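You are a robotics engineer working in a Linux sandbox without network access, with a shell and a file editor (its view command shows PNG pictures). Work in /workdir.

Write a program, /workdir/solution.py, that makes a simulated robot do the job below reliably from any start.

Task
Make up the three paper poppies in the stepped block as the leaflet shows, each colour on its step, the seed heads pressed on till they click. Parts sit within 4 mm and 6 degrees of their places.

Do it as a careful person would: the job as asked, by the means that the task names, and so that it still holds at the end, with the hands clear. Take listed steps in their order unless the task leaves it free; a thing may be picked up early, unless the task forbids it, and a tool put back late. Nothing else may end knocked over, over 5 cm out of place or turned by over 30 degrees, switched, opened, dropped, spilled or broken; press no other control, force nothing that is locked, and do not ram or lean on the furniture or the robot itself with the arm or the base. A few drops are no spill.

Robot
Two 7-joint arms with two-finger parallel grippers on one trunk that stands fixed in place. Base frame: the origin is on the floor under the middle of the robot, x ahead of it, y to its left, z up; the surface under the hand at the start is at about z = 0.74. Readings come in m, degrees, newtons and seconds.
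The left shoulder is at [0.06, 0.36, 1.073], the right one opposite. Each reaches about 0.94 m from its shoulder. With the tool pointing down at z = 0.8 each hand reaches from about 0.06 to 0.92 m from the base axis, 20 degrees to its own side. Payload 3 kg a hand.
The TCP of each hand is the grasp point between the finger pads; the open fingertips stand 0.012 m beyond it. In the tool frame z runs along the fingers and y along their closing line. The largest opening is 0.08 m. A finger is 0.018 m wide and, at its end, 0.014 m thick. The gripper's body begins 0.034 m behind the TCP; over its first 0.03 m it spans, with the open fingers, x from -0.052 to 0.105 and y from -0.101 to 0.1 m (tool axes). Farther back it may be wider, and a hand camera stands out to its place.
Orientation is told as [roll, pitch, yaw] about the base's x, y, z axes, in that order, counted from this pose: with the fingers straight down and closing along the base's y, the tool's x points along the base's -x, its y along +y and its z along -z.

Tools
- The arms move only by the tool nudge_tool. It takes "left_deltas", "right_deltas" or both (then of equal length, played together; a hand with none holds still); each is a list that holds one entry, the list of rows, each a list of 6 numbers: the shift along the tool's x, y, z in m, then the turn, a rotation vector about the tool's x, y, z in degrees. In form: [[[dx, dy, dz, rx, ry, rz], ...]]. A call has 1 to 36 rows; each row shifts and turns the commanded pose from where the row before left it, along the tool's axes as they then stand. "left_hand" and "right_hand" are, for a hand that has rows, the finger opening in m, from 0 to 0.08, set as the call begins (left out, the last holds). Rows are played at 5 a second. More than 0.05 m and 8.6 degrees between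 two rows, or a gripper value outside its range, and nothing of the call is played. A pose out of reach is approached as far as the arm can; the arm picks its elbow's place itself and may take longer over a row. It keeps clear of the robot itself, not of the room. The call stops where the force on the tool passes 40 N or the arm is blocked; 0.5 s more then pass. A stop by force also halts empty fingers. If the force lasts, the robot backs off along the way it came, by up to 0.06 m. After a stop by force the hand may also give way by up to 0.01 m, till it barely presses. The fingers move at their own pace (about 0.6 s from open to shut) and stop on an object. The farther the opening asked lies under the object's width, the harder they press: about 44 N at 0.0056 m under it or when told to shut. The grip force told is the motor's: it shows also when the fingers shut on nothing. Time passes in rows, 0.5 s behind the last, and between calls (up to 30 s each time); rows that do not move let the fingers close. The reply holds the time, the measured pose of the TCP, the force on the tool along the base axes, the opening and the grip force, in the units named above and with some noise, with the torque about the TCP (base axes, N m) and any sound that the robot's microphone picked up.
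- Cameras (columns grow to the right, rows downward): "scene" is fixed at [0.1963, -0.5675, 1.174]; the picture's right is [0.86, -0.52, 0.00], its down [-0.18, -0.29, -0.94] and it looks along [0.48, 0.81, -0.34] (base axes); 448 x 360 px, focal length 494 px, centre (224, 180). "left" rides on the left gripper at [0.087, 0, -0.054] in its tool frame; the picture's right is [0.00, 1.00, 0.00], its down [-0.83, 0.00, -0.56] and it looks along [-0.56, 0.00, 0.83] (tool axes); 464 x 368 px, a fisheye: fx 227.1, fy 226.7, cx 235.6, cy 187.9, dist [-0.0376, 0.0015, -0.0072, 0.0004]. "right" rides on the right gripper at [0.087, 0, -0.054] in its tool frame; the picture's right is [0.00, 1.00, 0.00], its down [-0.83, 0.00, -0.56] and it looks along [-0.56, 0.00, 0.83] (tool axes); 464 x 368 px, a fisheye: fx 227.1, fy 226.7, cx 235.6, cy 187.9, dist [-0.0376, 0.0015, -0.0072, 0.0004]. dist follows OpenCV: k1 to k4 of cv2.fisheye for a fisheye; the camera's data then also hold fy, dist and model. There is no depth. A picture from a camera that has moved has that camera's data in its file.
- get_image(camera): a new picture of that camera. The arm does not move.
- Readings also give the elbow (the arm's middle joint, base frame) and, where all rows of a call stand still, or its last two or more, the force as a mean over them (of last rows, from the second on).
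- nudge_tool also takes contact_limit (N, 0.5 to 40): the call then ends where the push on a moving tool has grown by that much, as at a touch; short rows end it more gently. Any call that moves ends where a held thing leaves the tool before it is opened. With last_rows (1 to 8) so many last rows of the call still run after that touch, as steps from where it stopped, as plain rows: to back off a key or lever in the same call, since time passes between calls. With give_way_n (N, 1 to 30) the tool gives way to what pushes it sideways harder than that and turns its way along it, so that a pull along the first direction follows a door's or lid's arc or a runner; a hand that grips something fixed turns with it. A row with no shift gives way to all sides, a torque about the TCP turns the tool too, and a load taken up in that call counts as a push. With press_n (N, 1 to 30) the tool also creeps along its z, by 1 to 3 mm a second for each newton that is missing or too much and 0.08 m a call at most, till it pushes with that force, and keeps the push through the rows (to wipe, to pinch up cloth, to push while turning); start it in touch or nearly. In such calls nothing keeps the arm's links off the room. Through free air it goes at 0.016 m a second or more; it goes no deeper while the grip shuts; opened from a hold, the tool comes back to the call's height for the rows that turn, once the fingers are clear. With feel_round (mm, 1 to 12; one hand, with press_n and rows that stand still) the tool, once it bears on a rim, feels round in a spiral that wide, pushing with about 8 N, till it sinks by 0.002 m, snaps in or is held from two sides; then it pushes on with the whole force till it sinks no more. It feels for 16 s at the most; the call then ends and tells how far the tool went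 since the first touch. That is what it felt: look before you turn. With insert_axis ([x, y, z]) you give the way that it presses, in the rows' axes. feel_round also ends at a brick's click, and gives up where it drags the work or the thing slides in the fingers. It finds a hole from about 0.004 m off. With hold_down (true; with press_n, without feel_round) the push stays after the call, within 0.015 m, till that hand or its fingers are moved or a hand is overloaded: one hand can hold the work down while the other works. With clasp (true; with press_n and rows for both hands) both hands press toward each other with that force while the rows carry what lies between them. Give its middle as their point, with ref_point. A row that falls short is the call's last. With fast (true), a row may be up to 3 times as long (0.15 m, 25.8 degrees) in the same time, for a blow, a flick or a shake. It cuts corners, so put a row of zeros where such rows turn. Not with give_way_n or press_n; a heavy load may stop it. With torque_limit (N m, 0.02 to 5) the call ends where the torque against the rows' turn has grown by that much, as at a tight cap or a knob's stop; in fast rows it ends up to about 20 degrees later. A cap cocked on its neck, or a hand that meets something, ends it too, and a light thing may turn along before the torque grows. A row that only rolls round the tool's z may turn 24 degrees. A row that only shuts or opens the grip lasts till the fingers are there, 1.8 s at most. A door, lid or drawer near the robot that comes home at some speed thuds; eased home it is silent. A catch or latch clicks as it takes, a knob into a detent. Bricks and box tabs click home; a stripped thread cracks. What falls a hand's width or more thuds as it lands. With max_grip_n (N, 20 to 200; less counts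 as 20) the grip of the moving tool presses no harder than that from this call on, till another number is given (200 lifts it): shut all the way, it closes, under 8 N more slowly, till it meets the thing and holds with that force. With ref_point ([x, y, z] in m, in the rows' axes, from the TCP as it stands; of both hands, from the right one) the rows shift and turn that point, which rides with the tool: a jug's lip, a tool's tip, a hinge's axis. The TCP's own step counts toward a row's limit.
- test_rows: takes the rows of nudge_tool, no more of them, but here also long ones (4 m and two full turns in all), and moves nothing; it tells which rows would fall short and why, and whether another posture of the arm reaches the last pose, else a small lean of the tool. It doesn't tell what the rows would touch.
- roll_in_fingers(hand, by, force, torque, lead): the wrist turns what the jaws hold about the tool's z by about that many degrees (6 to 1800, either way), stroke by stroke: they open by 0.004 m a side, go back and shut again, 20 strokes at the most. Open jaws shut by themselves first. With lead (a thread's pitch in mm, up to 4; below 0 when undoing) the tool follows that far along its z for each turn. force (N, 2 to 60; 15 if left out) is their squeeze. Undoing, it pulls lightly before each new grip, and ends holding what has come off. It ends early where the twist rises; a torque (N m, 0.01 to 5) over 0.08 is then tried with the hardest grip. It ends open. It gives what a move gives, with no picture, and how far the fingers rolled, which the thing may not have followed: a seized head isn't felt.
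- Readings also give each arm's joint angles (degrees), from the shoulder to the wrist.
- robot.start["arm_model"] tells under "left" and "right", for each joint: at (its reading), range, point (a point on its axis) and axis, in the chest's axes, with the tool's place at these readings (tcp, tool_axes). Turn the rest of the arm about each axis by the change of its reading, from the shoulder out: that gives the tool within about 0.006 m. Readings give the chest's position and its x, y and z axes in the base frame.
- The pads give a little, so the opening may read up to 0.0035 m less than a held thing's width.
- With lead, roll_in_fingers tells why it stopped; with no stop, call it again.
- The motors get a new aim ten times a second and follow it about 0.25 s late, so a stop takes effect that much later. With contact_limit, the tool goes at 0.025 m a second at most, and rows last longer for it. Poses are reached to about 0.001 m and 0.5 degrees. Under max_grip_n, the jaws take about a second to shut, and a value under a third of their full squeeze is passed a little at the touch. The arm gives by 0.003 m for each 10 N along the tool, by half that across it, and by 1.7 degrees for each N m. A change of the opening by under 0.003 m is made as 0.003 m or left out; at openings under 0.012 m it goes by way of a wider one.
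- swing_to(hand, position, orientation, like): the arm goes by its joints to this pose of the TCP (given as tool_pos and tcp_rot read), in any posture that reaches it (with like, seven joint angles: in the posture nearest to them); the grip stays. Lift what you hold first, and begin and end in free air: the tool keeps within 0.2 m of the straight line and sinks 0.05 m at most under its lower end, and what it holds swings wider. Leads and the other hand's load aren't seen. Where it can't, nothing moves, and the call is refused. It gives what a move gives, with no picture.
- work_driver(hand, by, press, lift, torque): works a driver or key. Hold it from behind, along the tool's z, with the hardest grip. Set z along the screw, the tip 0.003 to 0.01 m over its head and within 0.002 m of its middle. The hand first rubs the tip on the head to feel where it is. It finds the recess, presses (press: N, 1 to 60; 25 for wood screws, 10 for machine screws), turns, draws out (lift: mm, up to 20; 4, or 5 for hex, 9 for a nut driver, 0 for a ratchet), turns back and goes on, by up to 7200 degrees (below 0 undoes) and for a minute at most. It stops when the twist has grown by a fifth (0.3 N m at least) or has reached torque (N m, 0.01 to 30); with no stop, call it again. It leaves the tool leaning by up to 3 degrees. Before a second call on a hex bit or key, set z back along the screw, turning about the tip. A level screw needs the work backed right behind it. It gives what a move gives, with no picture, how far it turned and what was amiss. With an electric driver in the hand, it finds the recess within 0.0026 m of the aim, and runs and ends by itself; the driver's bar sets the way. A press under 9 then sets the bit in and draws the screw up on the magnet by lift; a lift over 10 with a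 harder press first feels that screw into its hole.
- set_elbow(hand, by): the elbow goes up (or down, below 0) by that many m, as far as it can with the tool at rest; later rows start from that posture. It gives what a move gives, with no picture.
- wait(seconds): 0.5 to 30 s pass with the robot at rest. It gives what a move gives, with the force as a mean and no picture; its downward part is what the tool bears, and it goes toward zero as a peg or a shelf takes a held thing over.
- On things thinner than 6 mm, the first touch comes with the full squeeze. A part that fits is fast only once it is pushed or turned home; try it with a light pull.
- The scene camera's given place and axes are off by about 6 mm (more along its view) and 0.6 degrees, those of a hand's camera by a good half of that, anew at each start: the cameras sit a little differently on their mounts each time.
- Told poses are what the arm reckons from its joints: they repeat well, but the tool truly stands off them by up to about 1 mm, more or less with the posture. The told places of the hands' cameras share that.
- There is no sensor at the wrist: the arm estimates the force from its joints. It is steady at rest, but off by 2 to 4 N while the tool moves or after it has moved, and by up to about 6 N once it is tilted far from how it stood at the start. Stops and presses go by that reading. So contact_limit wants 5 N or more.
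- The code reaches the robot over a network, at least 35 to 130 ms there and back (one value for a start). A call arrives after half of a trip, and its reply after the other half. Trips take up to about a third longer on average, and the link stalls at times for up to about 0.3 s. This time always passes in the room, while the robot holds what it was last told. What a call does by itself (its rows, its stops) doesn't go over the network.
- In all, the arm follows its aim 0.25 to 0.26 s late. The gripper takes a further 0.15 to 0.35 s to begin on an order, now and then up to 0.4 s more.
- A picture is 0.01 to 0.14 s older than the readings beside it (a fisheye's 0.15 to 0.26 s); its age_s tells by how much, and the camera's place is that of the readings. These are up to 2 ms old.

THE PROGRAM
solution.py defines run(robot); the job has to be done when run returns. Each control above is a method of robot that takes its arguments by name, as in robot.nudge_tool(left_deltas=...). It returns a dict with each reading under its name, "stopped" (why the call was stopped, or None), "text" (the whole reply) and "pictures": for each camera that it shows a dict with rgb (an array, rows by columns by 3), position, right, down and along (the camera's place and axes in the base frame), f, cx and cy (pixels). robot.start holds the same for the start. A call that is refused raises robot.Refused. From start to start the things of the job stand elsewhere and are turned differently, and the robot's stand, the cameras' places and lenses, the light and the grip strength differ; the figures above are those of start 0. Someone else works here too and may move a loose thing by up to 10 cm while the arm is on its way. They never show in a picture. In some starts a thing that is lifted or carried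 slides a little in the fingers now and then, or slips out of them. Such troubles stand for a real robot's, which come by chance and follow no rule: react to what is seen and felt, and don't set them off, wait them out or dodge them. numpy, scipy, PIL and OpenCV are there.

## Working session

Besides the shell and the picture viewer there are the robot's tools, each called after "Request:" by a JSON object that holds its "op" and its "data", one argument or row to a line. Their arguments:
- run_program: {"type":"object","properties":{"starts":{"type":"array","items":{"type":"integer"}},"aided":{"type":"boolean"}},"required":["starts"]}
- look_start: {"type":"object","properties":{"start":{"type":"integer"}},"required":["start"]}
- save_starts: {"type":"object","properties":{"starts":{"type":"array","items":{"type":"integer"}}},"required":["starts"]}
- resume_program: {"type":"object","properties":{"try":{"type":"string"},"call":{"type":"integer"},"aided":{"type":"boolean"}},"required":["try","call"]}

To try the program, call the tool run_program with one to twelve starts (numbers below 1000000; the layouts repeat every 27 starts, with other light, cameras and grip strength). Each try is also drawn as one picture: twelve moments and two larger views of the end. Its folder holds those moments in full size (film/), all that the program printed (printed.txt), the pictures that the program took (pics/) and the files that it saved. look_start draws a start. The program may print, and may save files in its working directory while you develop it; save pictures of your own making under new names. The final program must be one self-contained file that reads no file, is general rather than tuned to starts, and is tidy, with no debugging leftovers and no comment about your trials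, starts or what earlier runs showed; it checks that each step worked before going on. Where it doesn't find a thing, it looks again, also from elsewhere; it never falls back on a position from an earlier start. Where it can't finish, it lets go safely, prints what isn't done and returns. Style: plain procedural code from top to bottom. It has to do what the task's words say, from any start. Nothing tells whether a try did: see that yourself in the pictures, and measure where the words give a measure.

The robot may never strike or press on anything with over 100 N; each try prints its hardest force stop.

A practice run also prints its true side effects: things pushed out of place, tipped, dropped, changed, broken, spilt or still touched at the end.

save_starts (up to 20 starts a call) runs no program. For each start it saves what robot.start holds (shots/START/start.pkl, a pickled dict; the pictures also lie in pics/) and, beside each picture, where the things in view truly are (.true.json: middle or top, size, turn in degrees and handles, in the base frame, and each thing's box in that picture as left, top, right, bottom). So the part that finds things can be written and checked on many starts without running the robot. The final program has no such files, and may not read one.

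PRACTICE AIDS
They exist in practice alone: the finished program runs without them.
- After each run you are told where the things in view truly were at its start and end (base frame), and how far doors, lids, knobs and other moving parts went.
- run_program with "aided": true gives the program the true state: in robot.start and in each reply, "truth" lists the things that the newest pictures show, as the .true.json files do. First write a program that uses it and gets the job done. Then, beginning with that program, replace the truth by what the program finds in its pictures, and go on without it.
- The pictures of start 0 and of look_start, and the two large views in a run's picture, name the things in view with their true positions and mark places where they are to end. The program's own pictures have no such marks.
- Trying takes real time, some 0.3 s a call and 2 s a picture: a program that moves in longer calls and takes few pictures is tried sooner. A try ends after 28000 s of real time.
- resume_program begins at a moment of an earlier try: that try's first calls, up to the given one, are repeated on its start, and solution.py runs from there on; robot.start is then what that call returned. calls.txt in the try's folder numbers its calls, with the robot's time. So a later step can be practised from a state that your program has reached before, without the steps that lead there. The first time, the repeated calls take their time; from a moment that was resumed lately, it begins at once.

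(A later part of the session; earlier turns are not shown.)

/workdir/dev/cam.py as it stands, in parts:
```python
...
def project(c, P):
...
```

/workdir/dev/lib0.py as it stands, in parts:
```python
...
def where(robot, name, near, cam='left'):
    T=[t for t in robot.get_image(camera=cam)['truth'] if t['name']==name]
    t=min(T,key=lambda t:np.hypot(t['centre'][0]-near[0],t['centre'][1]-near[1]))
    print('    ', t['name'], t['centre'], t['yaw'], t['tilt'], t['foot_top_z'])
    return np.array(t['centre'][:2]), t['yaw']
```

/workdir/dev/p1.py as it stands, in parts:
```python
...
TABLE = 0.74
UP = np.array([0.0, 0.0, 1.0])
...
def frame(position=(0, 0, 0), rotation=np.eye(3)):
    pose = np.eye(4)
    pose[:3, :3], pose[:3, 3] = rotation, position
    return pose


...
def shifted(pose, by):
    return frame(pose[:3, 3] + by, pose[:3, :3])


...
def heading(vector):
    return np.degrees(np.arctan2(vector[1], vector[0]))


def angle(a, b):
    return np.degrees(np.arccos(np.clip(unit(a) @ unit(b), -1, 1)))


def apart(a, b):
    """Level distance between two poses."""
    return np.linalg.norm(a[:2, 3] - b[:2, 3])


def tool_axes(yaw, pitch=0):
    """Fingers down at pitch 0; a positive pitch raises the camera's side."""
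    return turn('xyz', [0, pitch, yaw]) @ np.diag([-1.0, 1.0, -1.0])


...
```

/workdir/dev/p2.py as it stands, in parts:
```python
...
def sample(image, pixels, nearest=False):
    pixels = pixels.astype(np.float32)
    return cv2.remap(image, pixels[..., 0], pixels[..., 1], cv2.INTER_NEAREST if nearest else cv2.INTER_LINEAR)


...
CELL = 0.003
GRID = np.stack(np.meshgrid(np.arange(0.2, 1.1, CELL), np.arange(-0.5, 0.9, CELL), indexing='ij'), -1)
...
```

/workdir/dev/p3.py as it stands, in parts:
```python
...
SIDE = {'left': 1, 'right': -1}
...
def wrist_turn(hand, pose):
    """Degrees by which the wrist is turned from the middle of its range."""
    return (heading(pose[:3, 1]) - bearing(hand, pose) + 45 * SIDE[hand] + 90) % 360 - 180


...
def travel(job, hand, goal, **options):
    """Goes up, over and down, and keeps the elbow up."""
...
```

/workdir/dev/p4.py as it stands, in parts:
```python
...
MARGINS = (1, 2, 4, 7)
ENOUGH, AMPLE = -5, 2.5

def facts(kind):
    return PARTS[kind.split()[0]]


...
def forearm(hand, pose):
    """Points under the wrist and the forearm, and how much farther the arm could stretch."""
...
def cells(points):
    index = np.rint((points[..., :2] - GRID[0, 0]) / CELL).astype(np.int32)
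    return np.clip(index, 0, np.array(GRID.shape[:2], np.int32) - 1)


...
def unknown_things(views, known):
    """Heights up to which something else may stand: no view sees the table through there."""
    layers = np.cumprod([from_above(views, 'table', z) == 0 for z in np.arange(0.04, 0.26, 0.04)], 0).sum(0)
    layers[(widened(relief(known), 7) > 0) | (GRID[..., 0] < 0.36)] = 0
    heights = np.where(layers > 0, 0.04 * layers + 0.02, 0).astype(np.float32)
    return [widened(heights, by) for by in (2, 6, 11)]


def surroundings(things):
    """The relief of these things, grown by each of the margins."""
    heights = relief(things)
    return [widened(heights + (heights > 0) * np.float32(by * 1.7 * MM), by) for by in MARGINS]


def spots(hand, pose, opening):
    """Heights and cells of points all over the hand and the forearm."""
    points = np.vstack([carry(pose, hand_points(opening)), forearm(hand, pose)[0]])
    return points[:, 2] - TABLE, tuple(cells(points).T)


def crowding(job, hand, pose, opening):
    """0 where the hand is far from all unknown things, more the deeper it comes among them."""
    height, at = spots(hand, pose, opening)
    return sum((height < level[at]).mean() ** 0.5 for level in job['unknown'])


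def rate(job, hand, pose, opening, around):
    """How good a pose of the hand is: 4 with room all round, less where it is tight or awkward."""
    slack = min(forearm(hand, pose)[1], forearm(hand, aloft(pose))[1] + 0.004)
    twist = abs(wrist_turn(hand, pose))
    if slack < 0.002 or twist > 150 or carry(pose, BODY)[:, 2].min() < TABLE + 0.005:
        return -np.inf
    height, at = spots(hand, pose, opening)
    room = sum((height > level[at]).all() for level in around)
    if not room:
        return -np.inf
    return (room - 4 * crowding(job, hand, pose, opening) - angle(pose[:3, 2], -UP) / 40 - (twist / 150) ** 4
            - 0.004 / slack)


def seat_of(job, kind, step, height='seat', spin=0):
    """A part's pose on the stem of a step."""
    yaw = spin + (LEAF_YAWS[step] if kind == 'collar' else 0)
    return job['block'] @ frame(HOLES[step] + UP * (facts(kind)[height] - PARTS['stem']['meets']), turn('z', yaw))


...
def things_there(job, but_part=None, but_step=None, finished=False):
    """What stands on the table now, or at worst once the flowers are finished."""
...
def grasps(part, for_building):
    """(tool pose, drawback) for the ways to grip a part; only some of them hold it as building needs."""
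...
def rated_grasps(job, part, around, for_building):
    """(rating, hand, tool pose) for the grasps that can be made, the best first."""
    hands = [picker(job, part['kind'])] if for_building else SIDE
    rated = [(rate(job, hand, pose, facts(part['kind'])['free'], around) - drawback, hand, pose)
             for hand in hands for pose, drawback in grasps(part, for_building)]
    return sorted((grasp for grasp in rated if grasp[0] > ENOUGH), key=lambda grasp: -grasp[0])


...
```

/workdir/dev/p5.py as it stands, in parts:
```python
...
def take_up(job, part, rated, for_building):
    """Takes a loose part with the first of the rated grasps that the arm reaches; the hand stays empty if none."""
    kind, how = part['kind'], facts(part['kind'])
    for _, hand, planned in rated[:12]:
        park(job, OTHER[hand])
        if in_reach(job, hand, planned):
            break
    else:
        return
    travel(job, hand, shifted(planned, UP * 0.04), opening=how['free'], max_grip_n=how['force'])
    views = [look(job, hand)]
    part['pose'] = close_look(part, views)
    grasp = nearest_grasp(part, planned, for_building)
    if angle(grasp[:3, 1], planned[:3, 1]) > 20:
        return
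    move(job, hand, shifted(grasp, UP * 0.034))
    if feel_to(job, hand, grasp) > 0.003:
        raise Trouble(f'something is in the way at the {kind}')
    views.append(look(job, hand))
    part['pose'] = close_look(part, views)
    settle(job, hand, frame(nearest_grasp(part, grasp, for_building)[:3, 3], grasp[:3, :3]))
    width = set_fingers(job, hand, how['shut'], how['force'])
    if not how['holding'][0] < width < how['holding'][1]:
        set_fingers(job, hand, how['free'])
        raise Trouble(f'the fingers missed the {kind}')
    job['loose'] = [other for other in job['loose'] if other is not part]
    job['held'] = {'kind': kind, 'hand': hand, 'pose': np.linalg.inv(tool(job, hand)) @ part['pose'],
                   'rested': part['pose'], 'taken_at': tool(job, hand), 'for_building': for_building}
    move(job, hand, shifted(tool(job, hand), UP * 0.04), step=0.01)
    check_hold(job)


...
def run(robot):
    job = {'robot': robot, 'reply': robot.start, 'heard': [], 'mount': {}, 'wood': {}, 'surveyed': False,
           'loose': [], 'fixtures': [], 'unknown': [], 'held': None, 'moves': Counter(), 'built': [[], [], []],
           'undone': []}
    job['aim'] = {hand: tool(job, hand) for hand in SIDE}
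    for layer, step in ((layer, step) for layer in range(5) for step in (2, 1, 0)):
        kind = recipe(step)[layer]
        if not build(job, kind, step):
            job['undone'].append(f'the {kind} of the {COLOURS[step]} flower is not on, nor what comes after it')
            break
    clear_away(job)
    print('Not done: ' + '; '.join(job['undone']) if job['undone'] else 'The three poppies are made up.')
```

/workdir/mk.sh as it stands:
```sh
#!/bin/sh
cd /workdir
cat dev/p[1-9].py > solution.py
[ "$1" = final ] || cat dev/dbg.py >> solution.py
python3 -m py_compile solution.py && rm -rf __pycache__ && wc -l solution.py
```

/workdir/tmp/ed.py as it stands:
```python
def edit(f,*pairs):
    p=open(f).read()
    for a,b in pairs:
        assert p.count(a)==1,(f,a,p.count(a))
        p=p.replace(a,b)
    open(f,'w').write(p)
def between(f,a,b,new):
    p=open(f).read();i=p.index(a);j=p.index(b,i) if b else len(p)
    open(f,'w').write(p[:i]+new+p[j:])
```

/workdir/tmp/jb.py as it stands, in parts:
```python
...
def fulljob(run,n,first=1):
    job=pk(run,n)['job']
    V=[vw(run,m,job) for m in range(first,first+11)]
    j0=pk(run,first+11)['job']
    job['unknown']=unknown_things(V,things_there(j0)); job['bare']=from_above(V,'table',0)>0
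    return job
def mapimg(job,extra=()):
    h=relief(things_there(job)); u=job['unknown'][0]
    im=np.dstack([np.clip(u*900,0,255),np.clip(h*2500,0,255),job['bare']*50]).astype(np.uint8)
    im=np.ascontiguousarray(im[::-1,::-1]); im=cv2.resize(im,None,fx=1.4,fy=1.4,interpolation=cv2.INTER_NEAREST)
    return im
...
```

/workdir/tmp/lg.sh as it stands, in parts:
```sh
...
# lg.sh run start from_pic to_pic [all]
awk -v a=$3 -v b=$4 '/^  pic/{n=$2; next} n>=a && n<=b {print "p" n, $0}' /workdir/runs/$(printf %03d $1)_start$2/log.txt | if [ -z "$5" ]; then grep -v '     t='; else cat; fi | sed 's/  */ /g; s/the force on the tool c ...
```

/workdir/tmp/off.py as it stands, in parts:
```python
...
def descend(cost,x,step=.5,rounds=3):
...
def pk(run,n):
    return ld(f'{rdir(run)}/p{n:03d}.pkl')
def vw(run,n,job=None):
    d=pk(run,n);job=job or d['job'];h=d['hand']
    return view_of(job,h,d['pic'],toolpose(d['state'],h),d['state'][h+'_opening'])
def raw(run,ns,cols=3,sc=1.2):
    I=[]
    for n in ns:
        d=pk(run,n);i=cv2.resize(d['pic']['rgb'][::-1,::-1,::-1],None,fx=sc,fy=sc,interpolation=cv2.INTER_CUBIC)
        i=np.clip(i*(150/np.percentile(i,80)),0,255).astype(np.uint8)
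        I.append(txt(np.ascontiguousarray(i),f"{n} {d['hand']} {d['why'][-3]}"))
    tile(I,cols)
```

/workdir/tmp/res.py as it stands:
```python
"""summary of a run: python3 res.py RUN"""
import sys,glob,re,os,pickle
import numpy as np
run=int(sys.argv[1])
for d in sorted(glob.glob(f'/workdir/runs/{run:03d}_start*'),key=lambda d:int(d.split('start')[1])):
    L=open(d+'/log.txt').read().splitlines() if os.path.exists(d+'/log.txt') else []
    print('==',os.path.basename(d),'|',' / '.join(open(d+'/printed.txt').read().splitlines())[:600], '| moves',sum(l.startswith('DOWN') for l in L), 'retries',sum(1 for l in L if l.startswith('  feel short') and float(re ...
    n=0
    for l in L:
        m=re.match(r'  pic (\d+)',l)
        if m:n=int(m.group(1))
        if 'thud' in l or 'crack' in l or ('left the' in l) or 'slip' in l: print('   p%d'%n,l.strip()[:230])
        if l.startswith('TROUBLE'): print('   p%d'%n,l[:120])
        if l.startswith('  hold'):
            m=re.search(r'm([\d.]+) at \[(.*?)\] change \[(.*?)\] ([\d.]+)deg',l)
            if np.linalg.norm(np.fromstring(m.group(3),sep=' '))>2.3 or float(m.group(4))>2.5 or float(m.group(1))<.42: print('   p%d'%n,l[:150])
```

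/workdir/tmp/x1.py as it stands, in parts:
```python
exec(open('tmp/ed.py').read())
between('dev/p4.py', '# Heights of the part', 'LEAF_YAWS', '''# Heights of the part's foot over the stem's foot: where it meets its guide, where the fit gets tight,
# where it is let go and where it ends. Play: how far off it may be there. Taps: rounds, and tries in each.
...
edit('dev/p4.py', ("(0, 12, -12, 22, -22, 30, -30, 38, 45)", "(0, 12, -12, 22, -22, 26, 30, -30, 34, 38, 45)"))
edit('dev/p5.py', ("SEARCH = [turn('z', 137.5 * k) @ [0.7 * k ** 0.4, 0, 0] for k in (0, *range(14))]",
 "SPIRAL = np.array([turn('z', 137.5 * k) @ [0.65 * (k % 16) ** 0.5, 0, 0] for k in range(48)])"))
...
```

```bash
cd /workdir && python3 tmp/res.py 28 | cut -c1-200; grep -n "TAKE head" runs/028_start22/log.txt | cut -c1-200; grep -n -B14 "TROUBLE" runs/028_start22/log.txt | sed 's/  */ /g; s/the force on the tool changed by as much as was asked.*/TOUCH/' | cut -c1-170; grep -h probe runs/028_*/log.txt | grep -v "taps 1 "
```

```text
== 028_start20 | The three poppies are made up. / cpu 29 pics 120 calls 478 | moves 4 retries 3
   p27 t=206 l n=6 slip_on [620.5 192.6 874.8] [0.2, -10.9, -52.6] F [0.1, -0.4, 0.9] op 0.0081
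   p33 t=238 l n=6 slip_on [632.  286.1 886.6] [-0.2, -20.5, -37.6] F [0.3, -0.5, 1.8] op 0.0077
   p35 t=250 l n=6 slip_on [631.2 285.  892.8] [0.3, -21.0, -37.8] F [-0.5, -0.1, 12.5] op 0.0077
   p35 t=256 l n=6 slip_on [632.6 284.3 888.9] [0.1, -21.0, -37.7] F [-0.3, -0.4, 1.7] op 0.0077
   p37 t=270 l n=6 slip_on [633.5 288.1 893. ] [0.0, -21.5, -37.8] F [-0.3, 0.6, 8.8] op 0.0077
   p37 t=274 l n=6 slip_on [629.4 288.4 892.9] [-0.1, -21.4, -37.8] F [-2.2, -0.4, 9.9] op 0.0077
   p37 t=280 l n=6 slip_on [632.2 285.3 889.4] [-0.1, -21.3, -37.8] F [1.4, -0.2, 1.2] op 0.0077
   p43 t=319 l n=6 slip_on [641.9 378.2 897.6] [0.1, -20.3, -22.6] F [-0.6, -1.2, 2.4] op 0.0077
   p49 t=357 l n=6 slip_on [619.9 191.9 872.8] [-0.2, 0.0, -61.8] F [-1.7, 0.4, 2.8] op 0.0158
   p55 t=395 l n=6 slip_on [633.  282.9 889.1] [0.0, -0.2, 29.8] F [-1.2, -0.9, 10.3] op 0.0161
   p55 t=401 l n=6 slip_on [632.3 283.6 889. ] [0.0, -0.2, 29.8] F [-0.2, 1.0, 8.7] op 0.0161
   p55 t=406 l n=6 slip_on [632.6 282.6 888.9] [0.0, -0.2, 29.8] F [-0.5, 2.0, 10.0] op 0.0161
   p55 t=412 l n=6 slip_on [633.6 284.8 889. ] [0.0, -0.1, 29.8] F [-0.6, 1.7, 10.3] op 0.0161
   p55 t=418 l n=6 slip_on [632.5 283.  889.1] [0.0, -0.3, 29.8] F [-0.6, 1.1, 8.1] op 0.0161
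   p55 t=422 l n=6 slip_on [633.3 282.7 889. ] [0.0, -0.2, 29.8] F [-0.5, -0.2, 8.1] op 0.0161
   p55 t=428 l n=6 slip_on [631.8 284.7 884.6] [0.1, 0.0, 29.8] F [-1.5, -0.1, 2.5] op 0.0161
   p61 t=466 l n=6 slip_on [643.7 378.8 897. ] [-0.1, -0.7, -48.0] F [-0.8, 0.6, 2.4] op 0.0158
   p67 t=500 l n=6 slip_on [621.1 192.3 908.6] [0.0, 0.0, -67.7] F [-1.7, -1.3, 1.9] op 0.0372
   p73 t=532 l n=6 slip_on [632.8 284.6 920.7] [-0.7, 0.2, -51.2] F [0.1, 0.9, 1.2] op 0.036
   p79 t=564 l n=6 slip_on [643.5 378.3 932.3] [-0.4, -0.2, -55.3] F [-0.5, 0.7, 1.9] op 0.036
   p85 t=598 l n=6 slip_on [620.9 192.7 907.4] [-0.1, -0.7, -60.1] F [-0.1, 0.2, 2.7] op 0.0487
   p90 t=627 l n=6 slip_on [633.  285.5 920.5] [0.1, 0.9, -66.5] F [-0.2, 0.3, 1.9] op 0.0468
   p95 t=662 l n=6 slip_on [645.  379.9 929.5] [-0.3, -1.6, -107.9] F [-0.7, 0.8, 2.8] op 0.048
   p103 t=727 l n=6 slip_on [621.  191.7 909.4] [0.2, 0.1, -67.4] F [-1.5, 1.2, 2.4] op 0.0167
   p111 t=806 l n=6 slip_on [632.7 284.2 921.9] [-0.1, -0.4, -52.2] F [-1.8, -0.1, 3.9] op 0.017
   p119 t=894 l n=6 slip_on [645.  378.5 939. ] [0.1, 0.2, -37.6] F [-0.2, 0.8, 12.1] op 0.017
   p119 t=900 l n=6 slip_on [643.2 378.5 934.4] [-0.1, 0.4, -37.7] F [-0.5, 1.9, 1.9] op 0.017
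== 028_start22 | collar: something is in the way at the head / collar: something is in the way at the head / The three poppies are made up. / cpu 42 pics 140 calls 489 | moves 4 retries 2
   p24 t=182 l n=6 slip_on [666.2 187.7 875.5] [0.0, -21.2, -44.7] F [0.2, 1.2, -1.3] op 0.0078
   p30 t=216 l n=6 slip_on [664.9 281.5 887.1] [0.0, -21.0, -29.7] F [-0.4, 1.7, -2.9] op 0.0078
   p36 t=250 l n=6 slip_on [665.3 374.8 898.5] [-0.2, -20.6, -29.6] F [-0.9, 1.0, -2.1] op 0.0078
   p39 TROUBLE something is in the way at the head match 0.375
   p51 TROUBLE something is in the way at the head match 0.9125
   p69 t=500 l n=6 slip_on [668.7 185.7 877.3] [0.0, -0.1, -49.1] F [-1.1, 0.6, 5.1] op 0.0162
   p69 t=503 l n=6 slip_on [668.3 185.8 877.2] [0.1, -0.1, -49.1] F [-1.5, 0.6, 5.8] op 0.0162
   p69 t=509 l n=6 slip_on [668.3 185.7 877.3] [0.1, -0.1, -49.1] F [0.1, 0.3, 6.1] op 0.0162
   p69 t=514 l n=6 slip_on [669.2 186.2 877.2] [0.0, -0.1, -49.1] F [-1.7, 0.8, 6.3] op 0.0162
   p69 t=518 l n=6 slip_on [668.  184.7 877.5] [0.1, -0.1, -49.1] F [-1.7, 1.1, 6.4] op 0.0162
   p69 t=524 l n=6 slip_on [668.8 185.1 877.4] [0.1, -0.1, -49.1] F [-1.4, 0.8, 5.9] op 0.0162
   p69 t=529 l n=6 slip_on [668.  186.7 873.7] [-0.1, 0.0, -49.1] F [-1.5, -0.5, -0.7] op 0.0162
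   p75 t=566 l n=6 slip_on [666.8 280.1 885.1] [-0.3, 0.3, -120.3] F [-1.5, -0.3, -1.0] op 0.0162
   p81 t=601 l n=6 slip_on [667.8 373.7 897.8] [0.1, 0.4, -32.3] F [-1.6, 1.0, -0.7] op 0.0162
   p87 t=633 l n=6 slip_on [668.  186.4 909.9] [-0.1, 0.3, -71.4] F [-1.5, 0.8, -1.1] op 0.0365
   p93 t=667 l n=6 slip_on [667.5 280.4 921.7] [-0.4, 0.8, -47.0] F [-1.1, 0.8, -1.5] op 0.0371
   p99 t=698 l n=6 slip_on [667.8 374.1 933.7] [0.1, 1.0, -18.5] F [-1.2, 1.0, -1.2] op 0.0374
   p105 t=738 l n=6 slip_on [667.8 185.8 907.8] [0.0, -1.0, -101.4] F [-1.1, -0.3, -0.8] op 0.0481
   p110 t=773 l n=6 slip_on [666.3 281.2 920.2] [-0.1, 0.0, -74.1] F [-1.0, 2.1, 0.6] op 0.049
   p115 t=809 l n=6 slip_on [666.2 374.7 932.5] [0.1, 0.2, -71.7] F [-0.6, 1.4, -0.4] op 0.049
   p123 t=873 l n=6 slip_on [668.4 187.  911.3] [-0.1, 0.3, -59.8] F [-0.9, 0.5, -0.4] op 0.0168
   p131 t=956 l n=6 slip_on [669.6 279.9 927.3] [0.2, 0.3, -59.5] F [-2.0, 0.9, 8.8] op 0.0168
   p131 t=962 l n=6 slip_on [666.7 281.1 923.6] [0.0, 0.5, -59.5] F [-0.3, 1.2, -0.6] op 0.0168
   p139 t=1048 l n=6 slip_on [667.2 375.1 934.4] [0.0, 0.2, -44.5] F [-0.6, 0.8, -0.5] op 0.0165
27:TAKE head at [ 675.8 -102.2  748.9] build=False [(3.9, 'l', -61, 0), (3.9, 'l', -41, 0), (3.7, 'r', -41, 0)]
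205:TAKE head at [ 814.1 -145.6  748.9] build=False [(0.6, 'r', -262, 12), (0.0, 'r', -262, 0), (-0.6, 'r', -82, 0)]
245:TAKE head at [ 814.8 -144.1  748.9] build=False [(0.7, 'r', -261, 12), (0.3, 'r', -261, 0), (-0.3, 'r', -81, 0)]
284:TAKE head at [ 813.7 -144.4  748.8] build=False [(0.8, 'r', -262, 12), (0.5, 'r', -262, 0), (-0.2, 'r', -82, 0)]
649:TAKE head at [ 465.6 -155.5  748.9] build=True [(4.0, 'r', -263, 0)]
713:TAKE head at [532.   15.5 749.1] build=True [(4.0, 'r', 76, 0)]
782:TAKE head at [564.9 -64.1 749. ] build=True [(3.2, 'r', -67, 0)]
202- t=256 l n=6 move [665.7 374.4 927.9] [-0.1, -20.6, -29.6] F [-1.1, 1.5, -2.7] op 0.0217 
203- pic 38 left
204- seated m0.92 stem est-true [-0.4 -0.8 -1.3] tilt 0.0/0 yaw -89/-85.0
205-TAKE head at [ 814.1 -145.6 748.9] build=False [(0.6, 'r', -262, 12), (0.0, 'r', -262, 0), (-0.6, 'r', -82, 0)]
206- t=259 l n=11 move [ 419.5 498.6 1051.1] [-0.1, 0.1, 0.2] F [0.1, 0.8, -0.5] op 0.0217 
207- t=265 r n=16 move [ 807. -131.4 1029.3] [0.0, 11.9, 98.4] F [-0.1, -0.8, -1.5] op 0.0432 
208- t=275 r n=7 move [ 807. -131.8 795.3] [0.1, 11.9, 98.4] F [-0.2, -2.1, -0.5] op 0.0432 
209- pic 39 right
210- close head v1 m0.99 moved [-1.2 -0.8 0. ] est-true [ 0. -0.6 -0.1] tilt 90.0/90 yaw 117/116.0
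211- t=276 r n=2 move [ 806.8 -132.7 789.2] [-0.1, 12.3, 96.8] F [-1.1, -1.5, -0.2] op 0.0432 
212- t=278 r n=10 feel_to [ 806.6 -132.3 771.4] [0.0, 12.4, 96.9] F [-0.3, -0.9, -0.3] op 0.0432 stopped in row 7 (right hand): TOUCH
213- t=279 r n=2 feel_to [ 806.8 -132.3 772.4] [-0.1, 12.3, 96.8] F [0.1, -2.0, -0.8] op 0.0432 
214- t=280 r n=6 feel_to [ 806.5 -131.6 770.9] [0.0, 12.1, 96.9] F [0.3, -1.1, -0.6] op 0.0432 stopped in row 2 (right hand): TOUCH
215- feel short [ 0.6 -0. 15.3]
216:TROUBLE something is in the way at the head match 0.375
--
241- pic 49 right
242- t=338 r n=25 move [ 740.1 -150.1 1050.6] [0.3, 0.0, -0.1] F [1.1, -0.5, -2.1] op 0.0432 
243- pic 50 right
244-SURVEYED 12 of 12 [array([ 1.9, -3.3, 2.9]), array([-0.8, 0.8, 3.4])]
245-TAKE head at [ 814.8 -144.1 748.9] build=False [(0.7, 'r', -261, 12), (0.3, 'r', -261, 0), (-0.3, 'r', -81, 0)]
246- t=348 r n=16 move [ 806.3 -129.5 1030.1] [0.0, 12.1, 99.1] F [-0.6, -0.3, 0.8] op 0.0432 
247- t=358 r n=7 move [ 807. -129.7 795.8] [0.2, 12.1, 99.0] F [0.4, 0.3, -1.2] op 0.0432 
248- pic 51 right
249- close head v1 m0.93 moved [-2. -2.4 0. ] est-true [ 0.1 -0.6 -0.1] tilt 90.0/90 yaw 115/116.0
250- t=360 r n=2 move [ 806.2 -131.9 789.6] [-0.1, 12.0, 95.5] F [0.6, -1.4, -2.5] op 0.0432 
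251- t=362 r n=10 feel_to [ 806.4 -131.9 772.7] [-0.1, 12.1, 95.5] F [0.5, -2.0, -0.4] op 0.0432 stopped in row 7 (right hand): TOUCH
252- t=362 r n=2 feel_to [ 806.5 -131.7 773.8] [-0.1, 12.0, 95.5] F [0.0, -1.8, 0.3] op 0.0432 
253- t=364 r n=6 feel_to [ 806.5 -131.3 772.7] [-0.1, 12.1, 95.5] F [1.0, -2.8, -1.2] op 0.0432 stopped in row 2 (right hand): TOUCH
254- feel short [ 0.5 0.2 17.1]
255:TROUBLE something is in the way at the head match 0.9125
  probe stem False taps 2 off [ 1.3 -0.9] err [-0.1 -1.   0.1] z -16.2
  probe stem True taps 3 off [ 1. -2.] err [ 0.2  0.1 -0. ] z -20.7
  probe collar True taps 7 off [-0.2  0.8] err [0.3 0.3 0.5] z -47.4
  probe head True taps 2 off [-0.6  0.6] err [-0.   0.1  0. ] z -5.5
  probe collar True taps 7 off [-0.2  0.8] err [ 0.5  0.9 -0.2] z -47.0
  probe head True taps 2 off [-0.6  0.6] err [-0.8  0.   0.3] z -6.0
```

```bash
cd /workdir && sed -i "s/or 'slip' in l/or 'slipp' in l/" tmp/res.py && cd tmp && cat > t1.py <<'EOF'
from jb import *
r=(28,22)
job=fulljob(r,39)
raw(r,[9,10,11,39],2,1.0)
a=cv2.imread('z.png')
m=mapimg(job)
P=frame([.8066,-.1323,.771],tool_axes(97,12.4))
h,at=spots('right',P,.044)
for hh,i,j in zip(h,*at):
    if hh<.12: cv2.circle(m,(int((GRID.shape[1]-1-j)*1.4),int((GRID.shape[0]-1-i)*1.4)),1,(0,255,255),-1)
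m=cv2.resize(m,(a.shape[1],int(m.shape[0]*a.shape[1]/m.shape[1])))
cv2.imwrite('z.png',np.vstack([a,m]))
print([(t['name'],t['centre'],t['size']) for t in pk(r,39)['truth'] if 'cup' not in t['name']])
EOF
python3 t1.py
```

```text
[('stepped block', [0.667, 0.28, 0.767], [0.282, 0.072, 0.054]), ('poppy stem', [0.668, 0.186, 0.815], [0.016, 0.016, 0.137]), ('leaf collar', [0.405, 0.313, 0.751], [0.088, 0.024, 0.021]), ('poppy stem', [0.667, 0.28, 0.827], [0.016, 0.016, 0.137]), ('leaf collar', [0.378, 0.091, 0.751], [0.088, 0.024, 0.021]), ('poppy stem', [0.667, 0.375, 0.839], [0.016, 0.016, 0.137]), ('leaf collar', [0.526, 0.145, 0.751], [0.088, 0.024, 0.021]), ('seed head', [0.537, 0.031, 0.749], [0.018, 0.018, 0.031]), ('seed head', [0.573, -0.078, 0.749], [0.018, 0.018, 0.031]), ('seed head', [0.806, -0.132, 0.749], [0.018, 0.018, 0.031])]
```

View /workdir/tmp/z.png

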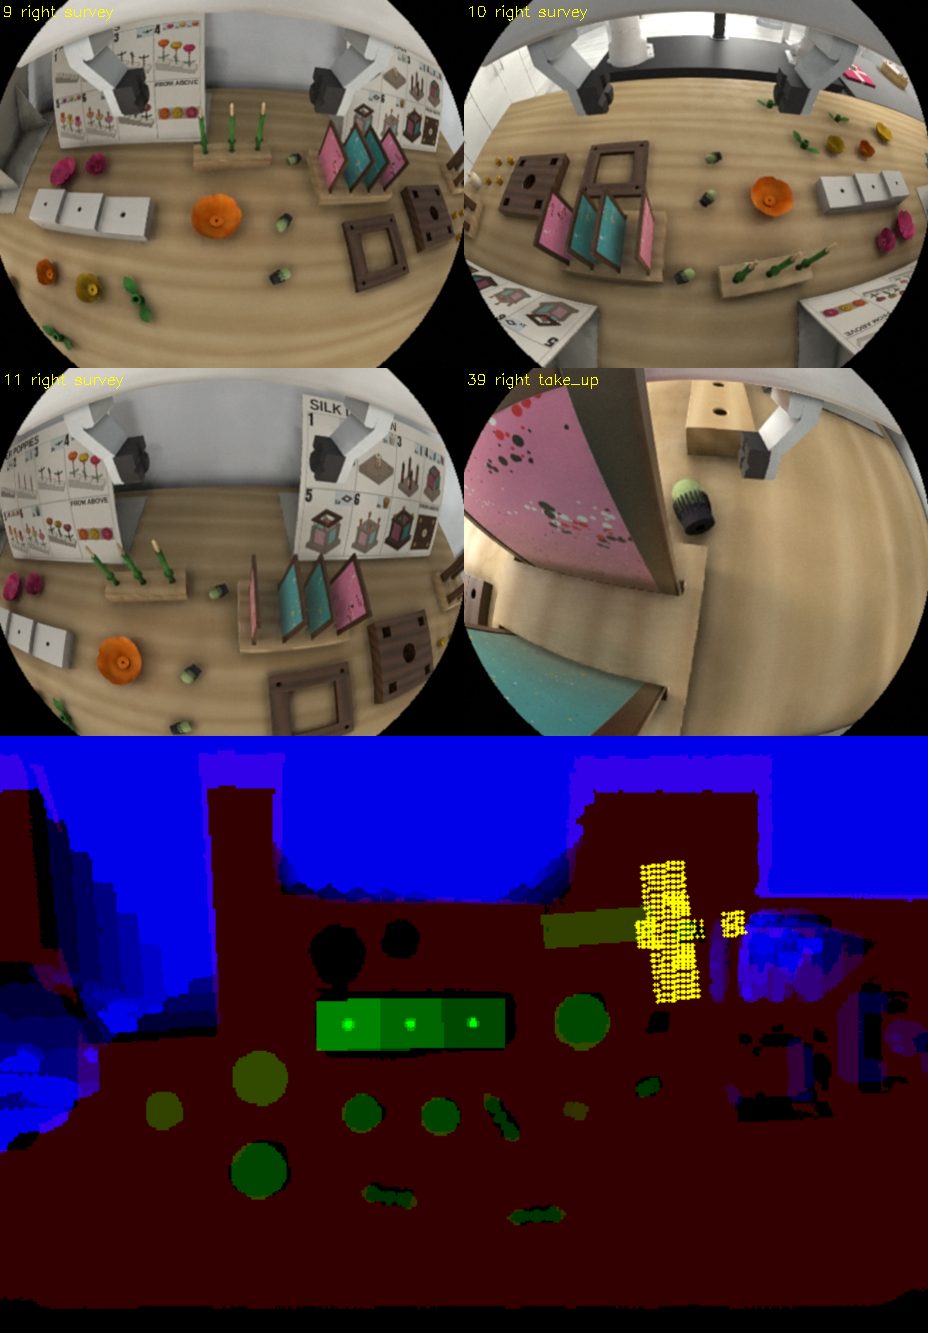

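```bash
cd /workdir/tmp && cat > t1.py <<'EOF'
from jb import *
r=(28,22)
job=fulljob(r,39)
p=min(job['loose'],key=lambda p:p['pose'][1,3])
ar=surroundings(things_there(job,p))
def depth(pose):
    h,at=spots('right',pose,.044); return [round(float(np.maximum(l[at]-h,0).max())*1000) for l in job['unknown']]
rows=[]
for pose,d in grasps(p,False):
    R=rate(job,'right',pose,.044,ar)
    h,at=spots('right',pose,.044)
    pitch=round(np.degrees(np.arcsin(pose[2,0])))
    if R>-3: rows.append((round(R,1),round(heading(pose[:3,1])-90),pitch,'room',int(sum((h>l[at]).all() for l in ar)),'crowd %.2f'%crowding(job,'right',pose,.044),depth(pose),'slack %.3f'%forearm('right',pose)[1],round(wrist_turn('right',pose))))
for x in sorted(rows,reverse=True)[:22]: print(*x)
EOF
python3 t1.py
```

```text
0.6 -262 12 room 4 crowd 0.50 [179, 180, 184] slack 0.010 36
0.0 -262 0 room 4 crowd 0.91 [201, 201, 201] slack 0.017 36
-0.6 -82 0 room 4 crowd 0.85 [51, 132, 155] slack 0.017 -144
-0.8 -82 -12 room 3 crowd 0.39 [34, 76, 152] slack 0.010 -144
-1.7 -242 26 room 1 crowd 0.48 [87, 124, 173] slack 0.027 56
-1.7 -242 12 room 2 crowd 0.78 [127, 144, 182] slack 0.024 56
-1.9 -242 0 room 3 crowd 1.12 [132, 148, 212] slack 0.017 56
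-2.0 -242 22 room 1 crowd 0.56 [87, 124, 174] slack 0.026 56
-2.1 -262 -12 room 4 crowd 1.38 [222, 222, 222] slack 0.022 37
-2.2 38 0 room 2 crowd 0.96 [86, 161, 212] slack 0.017 -24
-2.2 -62 -12 room 2 crowd 0.80 [127, 144, 174] slack 0.024 -124
-2.4 38 -12 room 3 crowd 1.25 [148, 222, 222] slack 0.052 -24
-2.4 -62 0 room 3 crowd 1.14 [132, 148, 212] slack 0.017 -124
-2.4 -62 -22 room 1 crowd 0.55 [87, 124, 174] slack 0.026 -124
-2.7 -82 12 room 4 crowd 1.32 [119, 136, 216] slack 0.022 -143
```

```bash
cd /workdir && python3 - <<'EOF'
exec(open('tmp/ed.py').read())
edit('dev/p4.py', ("""    height, at = spots(hand, pose, opening)
    return sum((height < level[at]).mean() ** 0.5 for level in job['unknown'])
""", """    height, at = spots(hand, pose, opening)
    depths = [np.maximum(level[at] - height, 0) for level in job['unknown']]
    return sum((depth > 0).mean() ** 0.5 for depth in depths) + sum(depth.max() / 0.2 for depth in depths[:1])
"""), ("""    return (room - 4 * crowding(job, hand, pose, opening) - angle(pose[:3, 2], -UP) / 40 - (twist / 150) ** 4
            - 0.004 / slack)
""", """    failures = sum(apart(pose, other) < 0.03 and np.linalg.norm(pose - other) < 0.9 for other in job['tried'])
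    return (room - 4 * crowding(job, hand, pose, opening) - 1.5 * failures - angle(pose[:3, 2], -UP) / 40
            - (twist / 150) ** 4 - 0.004 / slack)
"""))
edit('dev/p5.py', ("""    travel(job, hand, shifted(planned, UP * 0.04), opening""", """    job['tried'].append(planned)
    travel(job, hand, shifted(planned, UP * 0.04), opening"""),
("""    job['loose'] = [other for other in job['loose'] if other is not part]
""", """    job['tried'].pop()
    job['loose'] = [other for other in job['loose'] if other is not part]
"""),
("""'loose': [], 'fixtures': [], 'unknown': [], 'held': None, 'moves': Counter(), 'built': [[], [], []],
           'undone': []}""", """'loose': [], 'fixtures': [], 'unknown': [], 'tried': [], 'held': None, 'moves': Counter(),
           'built': [[], [], []], 'undone': []}"""))
edit('tmp/jb.py', ("    return job\n", "    job['tried']=[]\n    return job\n"))
EOF
cd tmp && cat > t2.py <<'EOF'
from jb import *
from multiprocessing import Pool
def one(r):
    job=fulljob(r,12);out=[]
    for p in job['loose']:
        if p['kind']=='stem': continue
        ar=surroundings([t for t in things_there(job,p) if t['kind']!='stem'])
        for b in (True,False):
            G=rated_grasps(job,p,ar,b)
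            if G and G[0][0]>1.5: break
        else:
            if not G: out.append(f"{p['kind']} {p['pose'][:2,3].round(2)} NONE");continue
            R,hand,pose=G[0]
            h,at=spots(hand,pose,.044)
            out.append(f"{p['kind']} {p['pose'][:2,3].round(2)} {R:.1f} {hand[0]} yaw {heading(pose[:3,1])-90:.0f} p {np.degrees(np.arcsin(pose[2,0])):.0f} depth {[round(float(np.maximum(l[at]-h,0).max())*1000) for l in job['unknown']]}")
    return r,out
R=[(18,s) for s in (1,3,4,6,7,8)]+[(20,s) for s in (2,5,9,10,11,12,13,14,15,16,17,18)]+[(28,20),(28,22)]
for r,o in Pool(2).map(one,R):
    for x in o: print(r,x)
EOF
time python3 t2.py
```

```text
multiprocessing.pool.RemoteTraceback: 
"""
Traceback (most recent call last):
  File "/workdir/tmp/t2.py", line 9, in one
    G=rated_grasps(job,p,ar,b)
  File "/workdir/dev/p4.py", line 174, in rated_grasps
    hands = [picker(job, part['kind'])] if for_building else SIDE
             ~~~~~~^^^^^^^^^^^^^^^^^^^
  File "/workdir/dev/p4.py", line 169, in picker
    return OTHER[job['builder']] if kind == 'head' else job['builder']
                                                        ~~~^^^^^^^^^^^
KeyError: 'builder'
"""

The above exception was the direct cause of the following exception:

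Traceback (most recent call last):
  File "/workdir/tmp/t2.py", line 18, in <module>
    for r,o in Pool(2).map(one,R):
               ~~~~~~~~~~~^^^^^^^
KeyError: 'builder'

real	0m11.687s
user	0m17.976s
sys	0m1.091s
```

```bash
cd /workdir/tmp && sed -i "s/    job\['tried'\]=\[\]/    job['tried']=[]; job.setdefault('builder','left')/" jb.py && time python3 t2.py
```

```text
(18, 3) small orange [0.81 0.21] 0.6 l yaw -150 p 45 depth [0, 132, 239]
(18, 4) head [ 0.85 -0.  ] -3.6 l yaw -209 p 38 depth [88, 128, 144]
(18, 4) small pink [0.84 0.28] 0.4 l yaw 45 p -22 depth [32, 195, 205]
(18, 6) head [ 0.86 -0.06] -0.2 r yaw -150 p 34 depth [24, 52, 102]
(20, 2) head [ 0.79 -0.13] -1.0 r yaw -246 p 22 depth [72, 127, 134]
(20, 5) head [ 0.88 -0.12] -1.5 r yaw -215 p 45 depth [102, 114, 176]
(20, 9) collar [0.82 0.18] NONE
(20, 10) head [0.86 0.11] 0.2 l yaw -20 p -12 depth [12, 49, 209]
(20, 12) collar [0.6  0.37] 1.0 l yaw -2 p 0 depth [0, 0, 0]
(20, 14) head [ 0.84 -0.02] -0.5 r yaw -156 p 26 depth [0, 0, 157]
(20, 17) head [ 0.75 -0.09] 0.4 l yaw -57 p -22 depth [0, 70, 138]
(20, 18) small pink [0.82 0.25] 1.2 l yaw 0 p -12 depth [0, 183, 186]
(28, 22) head [ 0.81 -0.15] -1.5 r yaw -82 p -12 depth [34, 76, 152]
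(28, 22) small pink [0.79 0.3 ] 0.5 l yaw -15 p 0 depth [0, 111, 191]
real	0m18.184s
user	0m31.973s
sys	0m1.231s
```

```bash
cd /workdir/tmp && cat > t1.py <<'EOF'
from jb import *
import sys
r=tuple(map(int,sys.argv[1].split(':')));c=np.array(eval(sys.argv[2]))
job=fulljob(r,12)
p=min(job['loose'],key=lambda p:np.linalg.norm(p['pose'][:2,3]-c))
ar=surroundings([t for t in things_there(job,p) if t['kind']!='stem'])
op=facts(p['kind'])['free']
rows=[]
for hand in SIDE:
  for pose,d in grasps(p,False):
    R=rate(job,hand,pose,op,ar)-d
    h,at=spots(hand,pose,op)
    pitch=round(np.degrees(np.arcsin(pose[2,0])))
    if R>-20: rows.append((round(R,1),hand[0],round(heading(pose[:3,1])-90),pitch,'room',int(sum((h>l[at]).all() for l in ar)),'crowd %.2f'%crowding(job,hand,pose,op),[round(float(np.maximum(l[at]-h,0).max())*1000) for l in job['unknown']],'slack %.3f'%forearm(hand,pose)[1],round(wrist_turn(hand,pose)),pose))
rows.sort(key=lambda x:-x[0])
for x in rows[:8]: print(*x[:-1])
m=mapimg(job);h,at=spots({'l':'left','r':'right'}[rows[0][1]],rows[0][-1],op)
for hh,i,j in zip(h,*at):
    if hh<.2: cv2.circle(m,(int((GRID.shape[1]-1-j)*1.4),int((GRID.shape[0]-1-i)*1.4)),0,(0,255,255),-1)
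raw(r,[4,5],2,1.0);a=cv2.imread('z.png')
m=cv2.resize(m,(a.shape[1],int(m.shape[0]*a.shape[1]/m.shape[1])))
cv2.imwrite('z.png',np.vstack([a,m[:400]]))
EOF
python3 t1.py 20:9 .82,.18
```

```text
-5.4 l 2 0 room 4 crowd 1.77 [193, 193, 199] slack 0.022 60
-5.4 l -53 -12 room 4 crowd 2.26 [212, 221, 254] slack 0.049 5
-5.9 l -68 -12 room 4 crowd 2.38 [212, 223, 255] slack 0.042 -10
-6.0 l -53 0 room 4 crowd 2.44 [207, 223, 253] slack 0.020 5
-6.1 l -83 0 room 4 crowd 2.46 [207, 223, 253] slack 0.020 -25
-6.2 l -68 0 room 4 crowd 2.47 [207, 223, 253] slack 0.020 -10
-6.3 l -178 0 room 4 crowd 1.90 [188, 188, 199] slack 0.022 -120
-6.3 l -83 -12 room 4 crowd 2.46 [212, 226, 255] slack 0.033 -25
```

View /workdir/tmp/z.png

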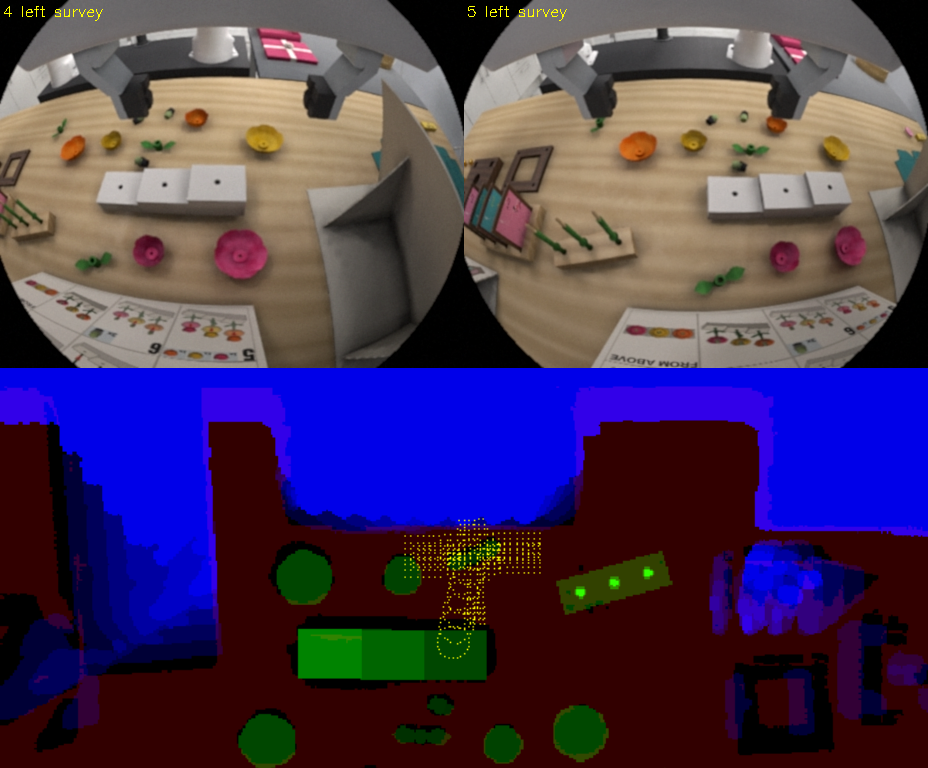

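```bash
cd /workdir/tmp && cat > t3.py <<'EOF'
from jb import *
from scipy.optimize import minimize
for r in [(20,9),(28,22),(20,13),(18,4),(20,10)]:
    job=pk(r,12)['job'];V=[vw(r,m,job) for m in range(1,12)]
    y0=.22
    U,W=np.meshgrid(np.linspace(-.1,.1,80),np.linspace(.015,.14,50))
    def cost(x):
        P=np.dstack([x[0]+W*np.tan(np.radians(x[1]))+U*np.tan(np.radians(x[2])),y0+U,TABLE+W])
        S=[];
        for k in (0,5,6,8):
            v=V[k];px=project(v,P);g=cv2.GaussianBlur(sample(v['rgb'],px).mean(-1),(0,0),1);o=sample(v['open'],px,True)>0
            S.append((g,o))
        c=0
        for i in range(4):
            for j in range(i):
                o=S[i][1]&S[j][1]
                if o.sum()>300: c-=np.corrcoef(S[i][0][o],S[j][0][o])[0,1]
        return c
    best=min(((cost((a,b,c)),(a,b,c)) for a in np.arange(.82,.92,.01) for b in (0,10,20,30,40) for c in (-6,0,6)))
    x,c=descend(lambda x:cost(x*[.01,4,3]),np.array(best[1])/[.01,4,3],.5,4)
    fj=fulljob(r,12);j=cells(np.array([.8,y0]))[1];col=fj['unknown'][0][:,j]
    print(r,(x*[.01,4,3]).round(3).tolist(),round(c,2),'carved from',[round(float(GRID[np.argmax((col>h)&(GRID[:,0,0]>.8)),0,0]),3) for h in (.01,.1,.2)])
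EOF
python3 t3.py
```

```text
(20, 9) [0.877, 23.2, 1.14] -5.76 carved from [0.86, 0.863, 0.875]
(28, 22) [0.863, 29.088, 1.824] -5.83 carved from [0.848, 0.854, 0.857]
(20, 13) [0.86, 30.288, 0.9] -5.67 carved from [0.851, 0.854, 0.854]
(18, 4) [0.925, 29.28, -1.596] -5.02 carved from [0.908, 0.914, 0.914]
(20, 10) [0.872, 28.368, -2.676] -5.57 carved from [0.863, 0.893, 0.908]
```

```bash
cd /workdir && python3 - <<'EOF'
exec(open('tmp/ed.py').read())
edit('dev/p4.py', ('''    """Heights up to which something else may stand: no view sees the table through there."""
''', '''    """Heights up to which something else may stand: no view sees the table through there.

    What stands along the table's far side are leaflets, which lean back.
    """
'''), ("""    heights = np.where(layers > 0, 0.04 * layers + 0.02, 0).astype(np.float32)
""", """    leaning = np.where(GRID[..., 0] > 0.83, 2.7 * CELL * np.cumsum(layers > 0, 0), np.inf)
    heights = np.where(layers > 0, np.minimum(0.04 * layers, leaning) + 0.02, 0).astype(np.float32)
"""), ("ENOUGH, AMPLE = -5, 2.5", "ENOUGH, AMPLE = -8, 2.5"))
EOF
cd tmp; python3 t2.py
```

```text
(18, 4) head [ 0.85 -0.  ] -3.6 l yaw -209 p 38 depth [88, 128, 144]
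(18, 6) head [ 0.86 -0.06] -0.2 r yaw -150 p 34 depth [24, 52, 102]
(20, 2) head [ 0.79 -0.13] -1.0 r yaw -246 p 22 depth [72, 127, 134]
(20, 5) head [ 0.88 -0.12] -1.5 r yaw -215 p 45 depth [102, 114, 176]
(20, 9) collar [0.82 0.18] 0.6 l yaw 2 p 0 depth [0, 26, 67]
(20, 10) head [0.86 0.11] 0.5 l yaw -20 p -12 depth [9, 49, 121]
(20, 12) collar [0.6  0.37] 1.0 l yaw -2 p 0 depth [0, 0, 0]
(20, 14) head [ 0.84 -0.02] -0.5 r yaw -156 p 26 depth [0, 0, 46]
(20, 17) head [ 0.75 -0.09] 0.4 l yaw -57 p -22 depth [0, 70, 138]
(28, 22) head [ 0.81 -0.15] -1.5 r yaw -82 p -12 depth [34, 76, 152]
```

```bash
cd /workdir && ./mk.sh
```

```text
1333 solution.py
```

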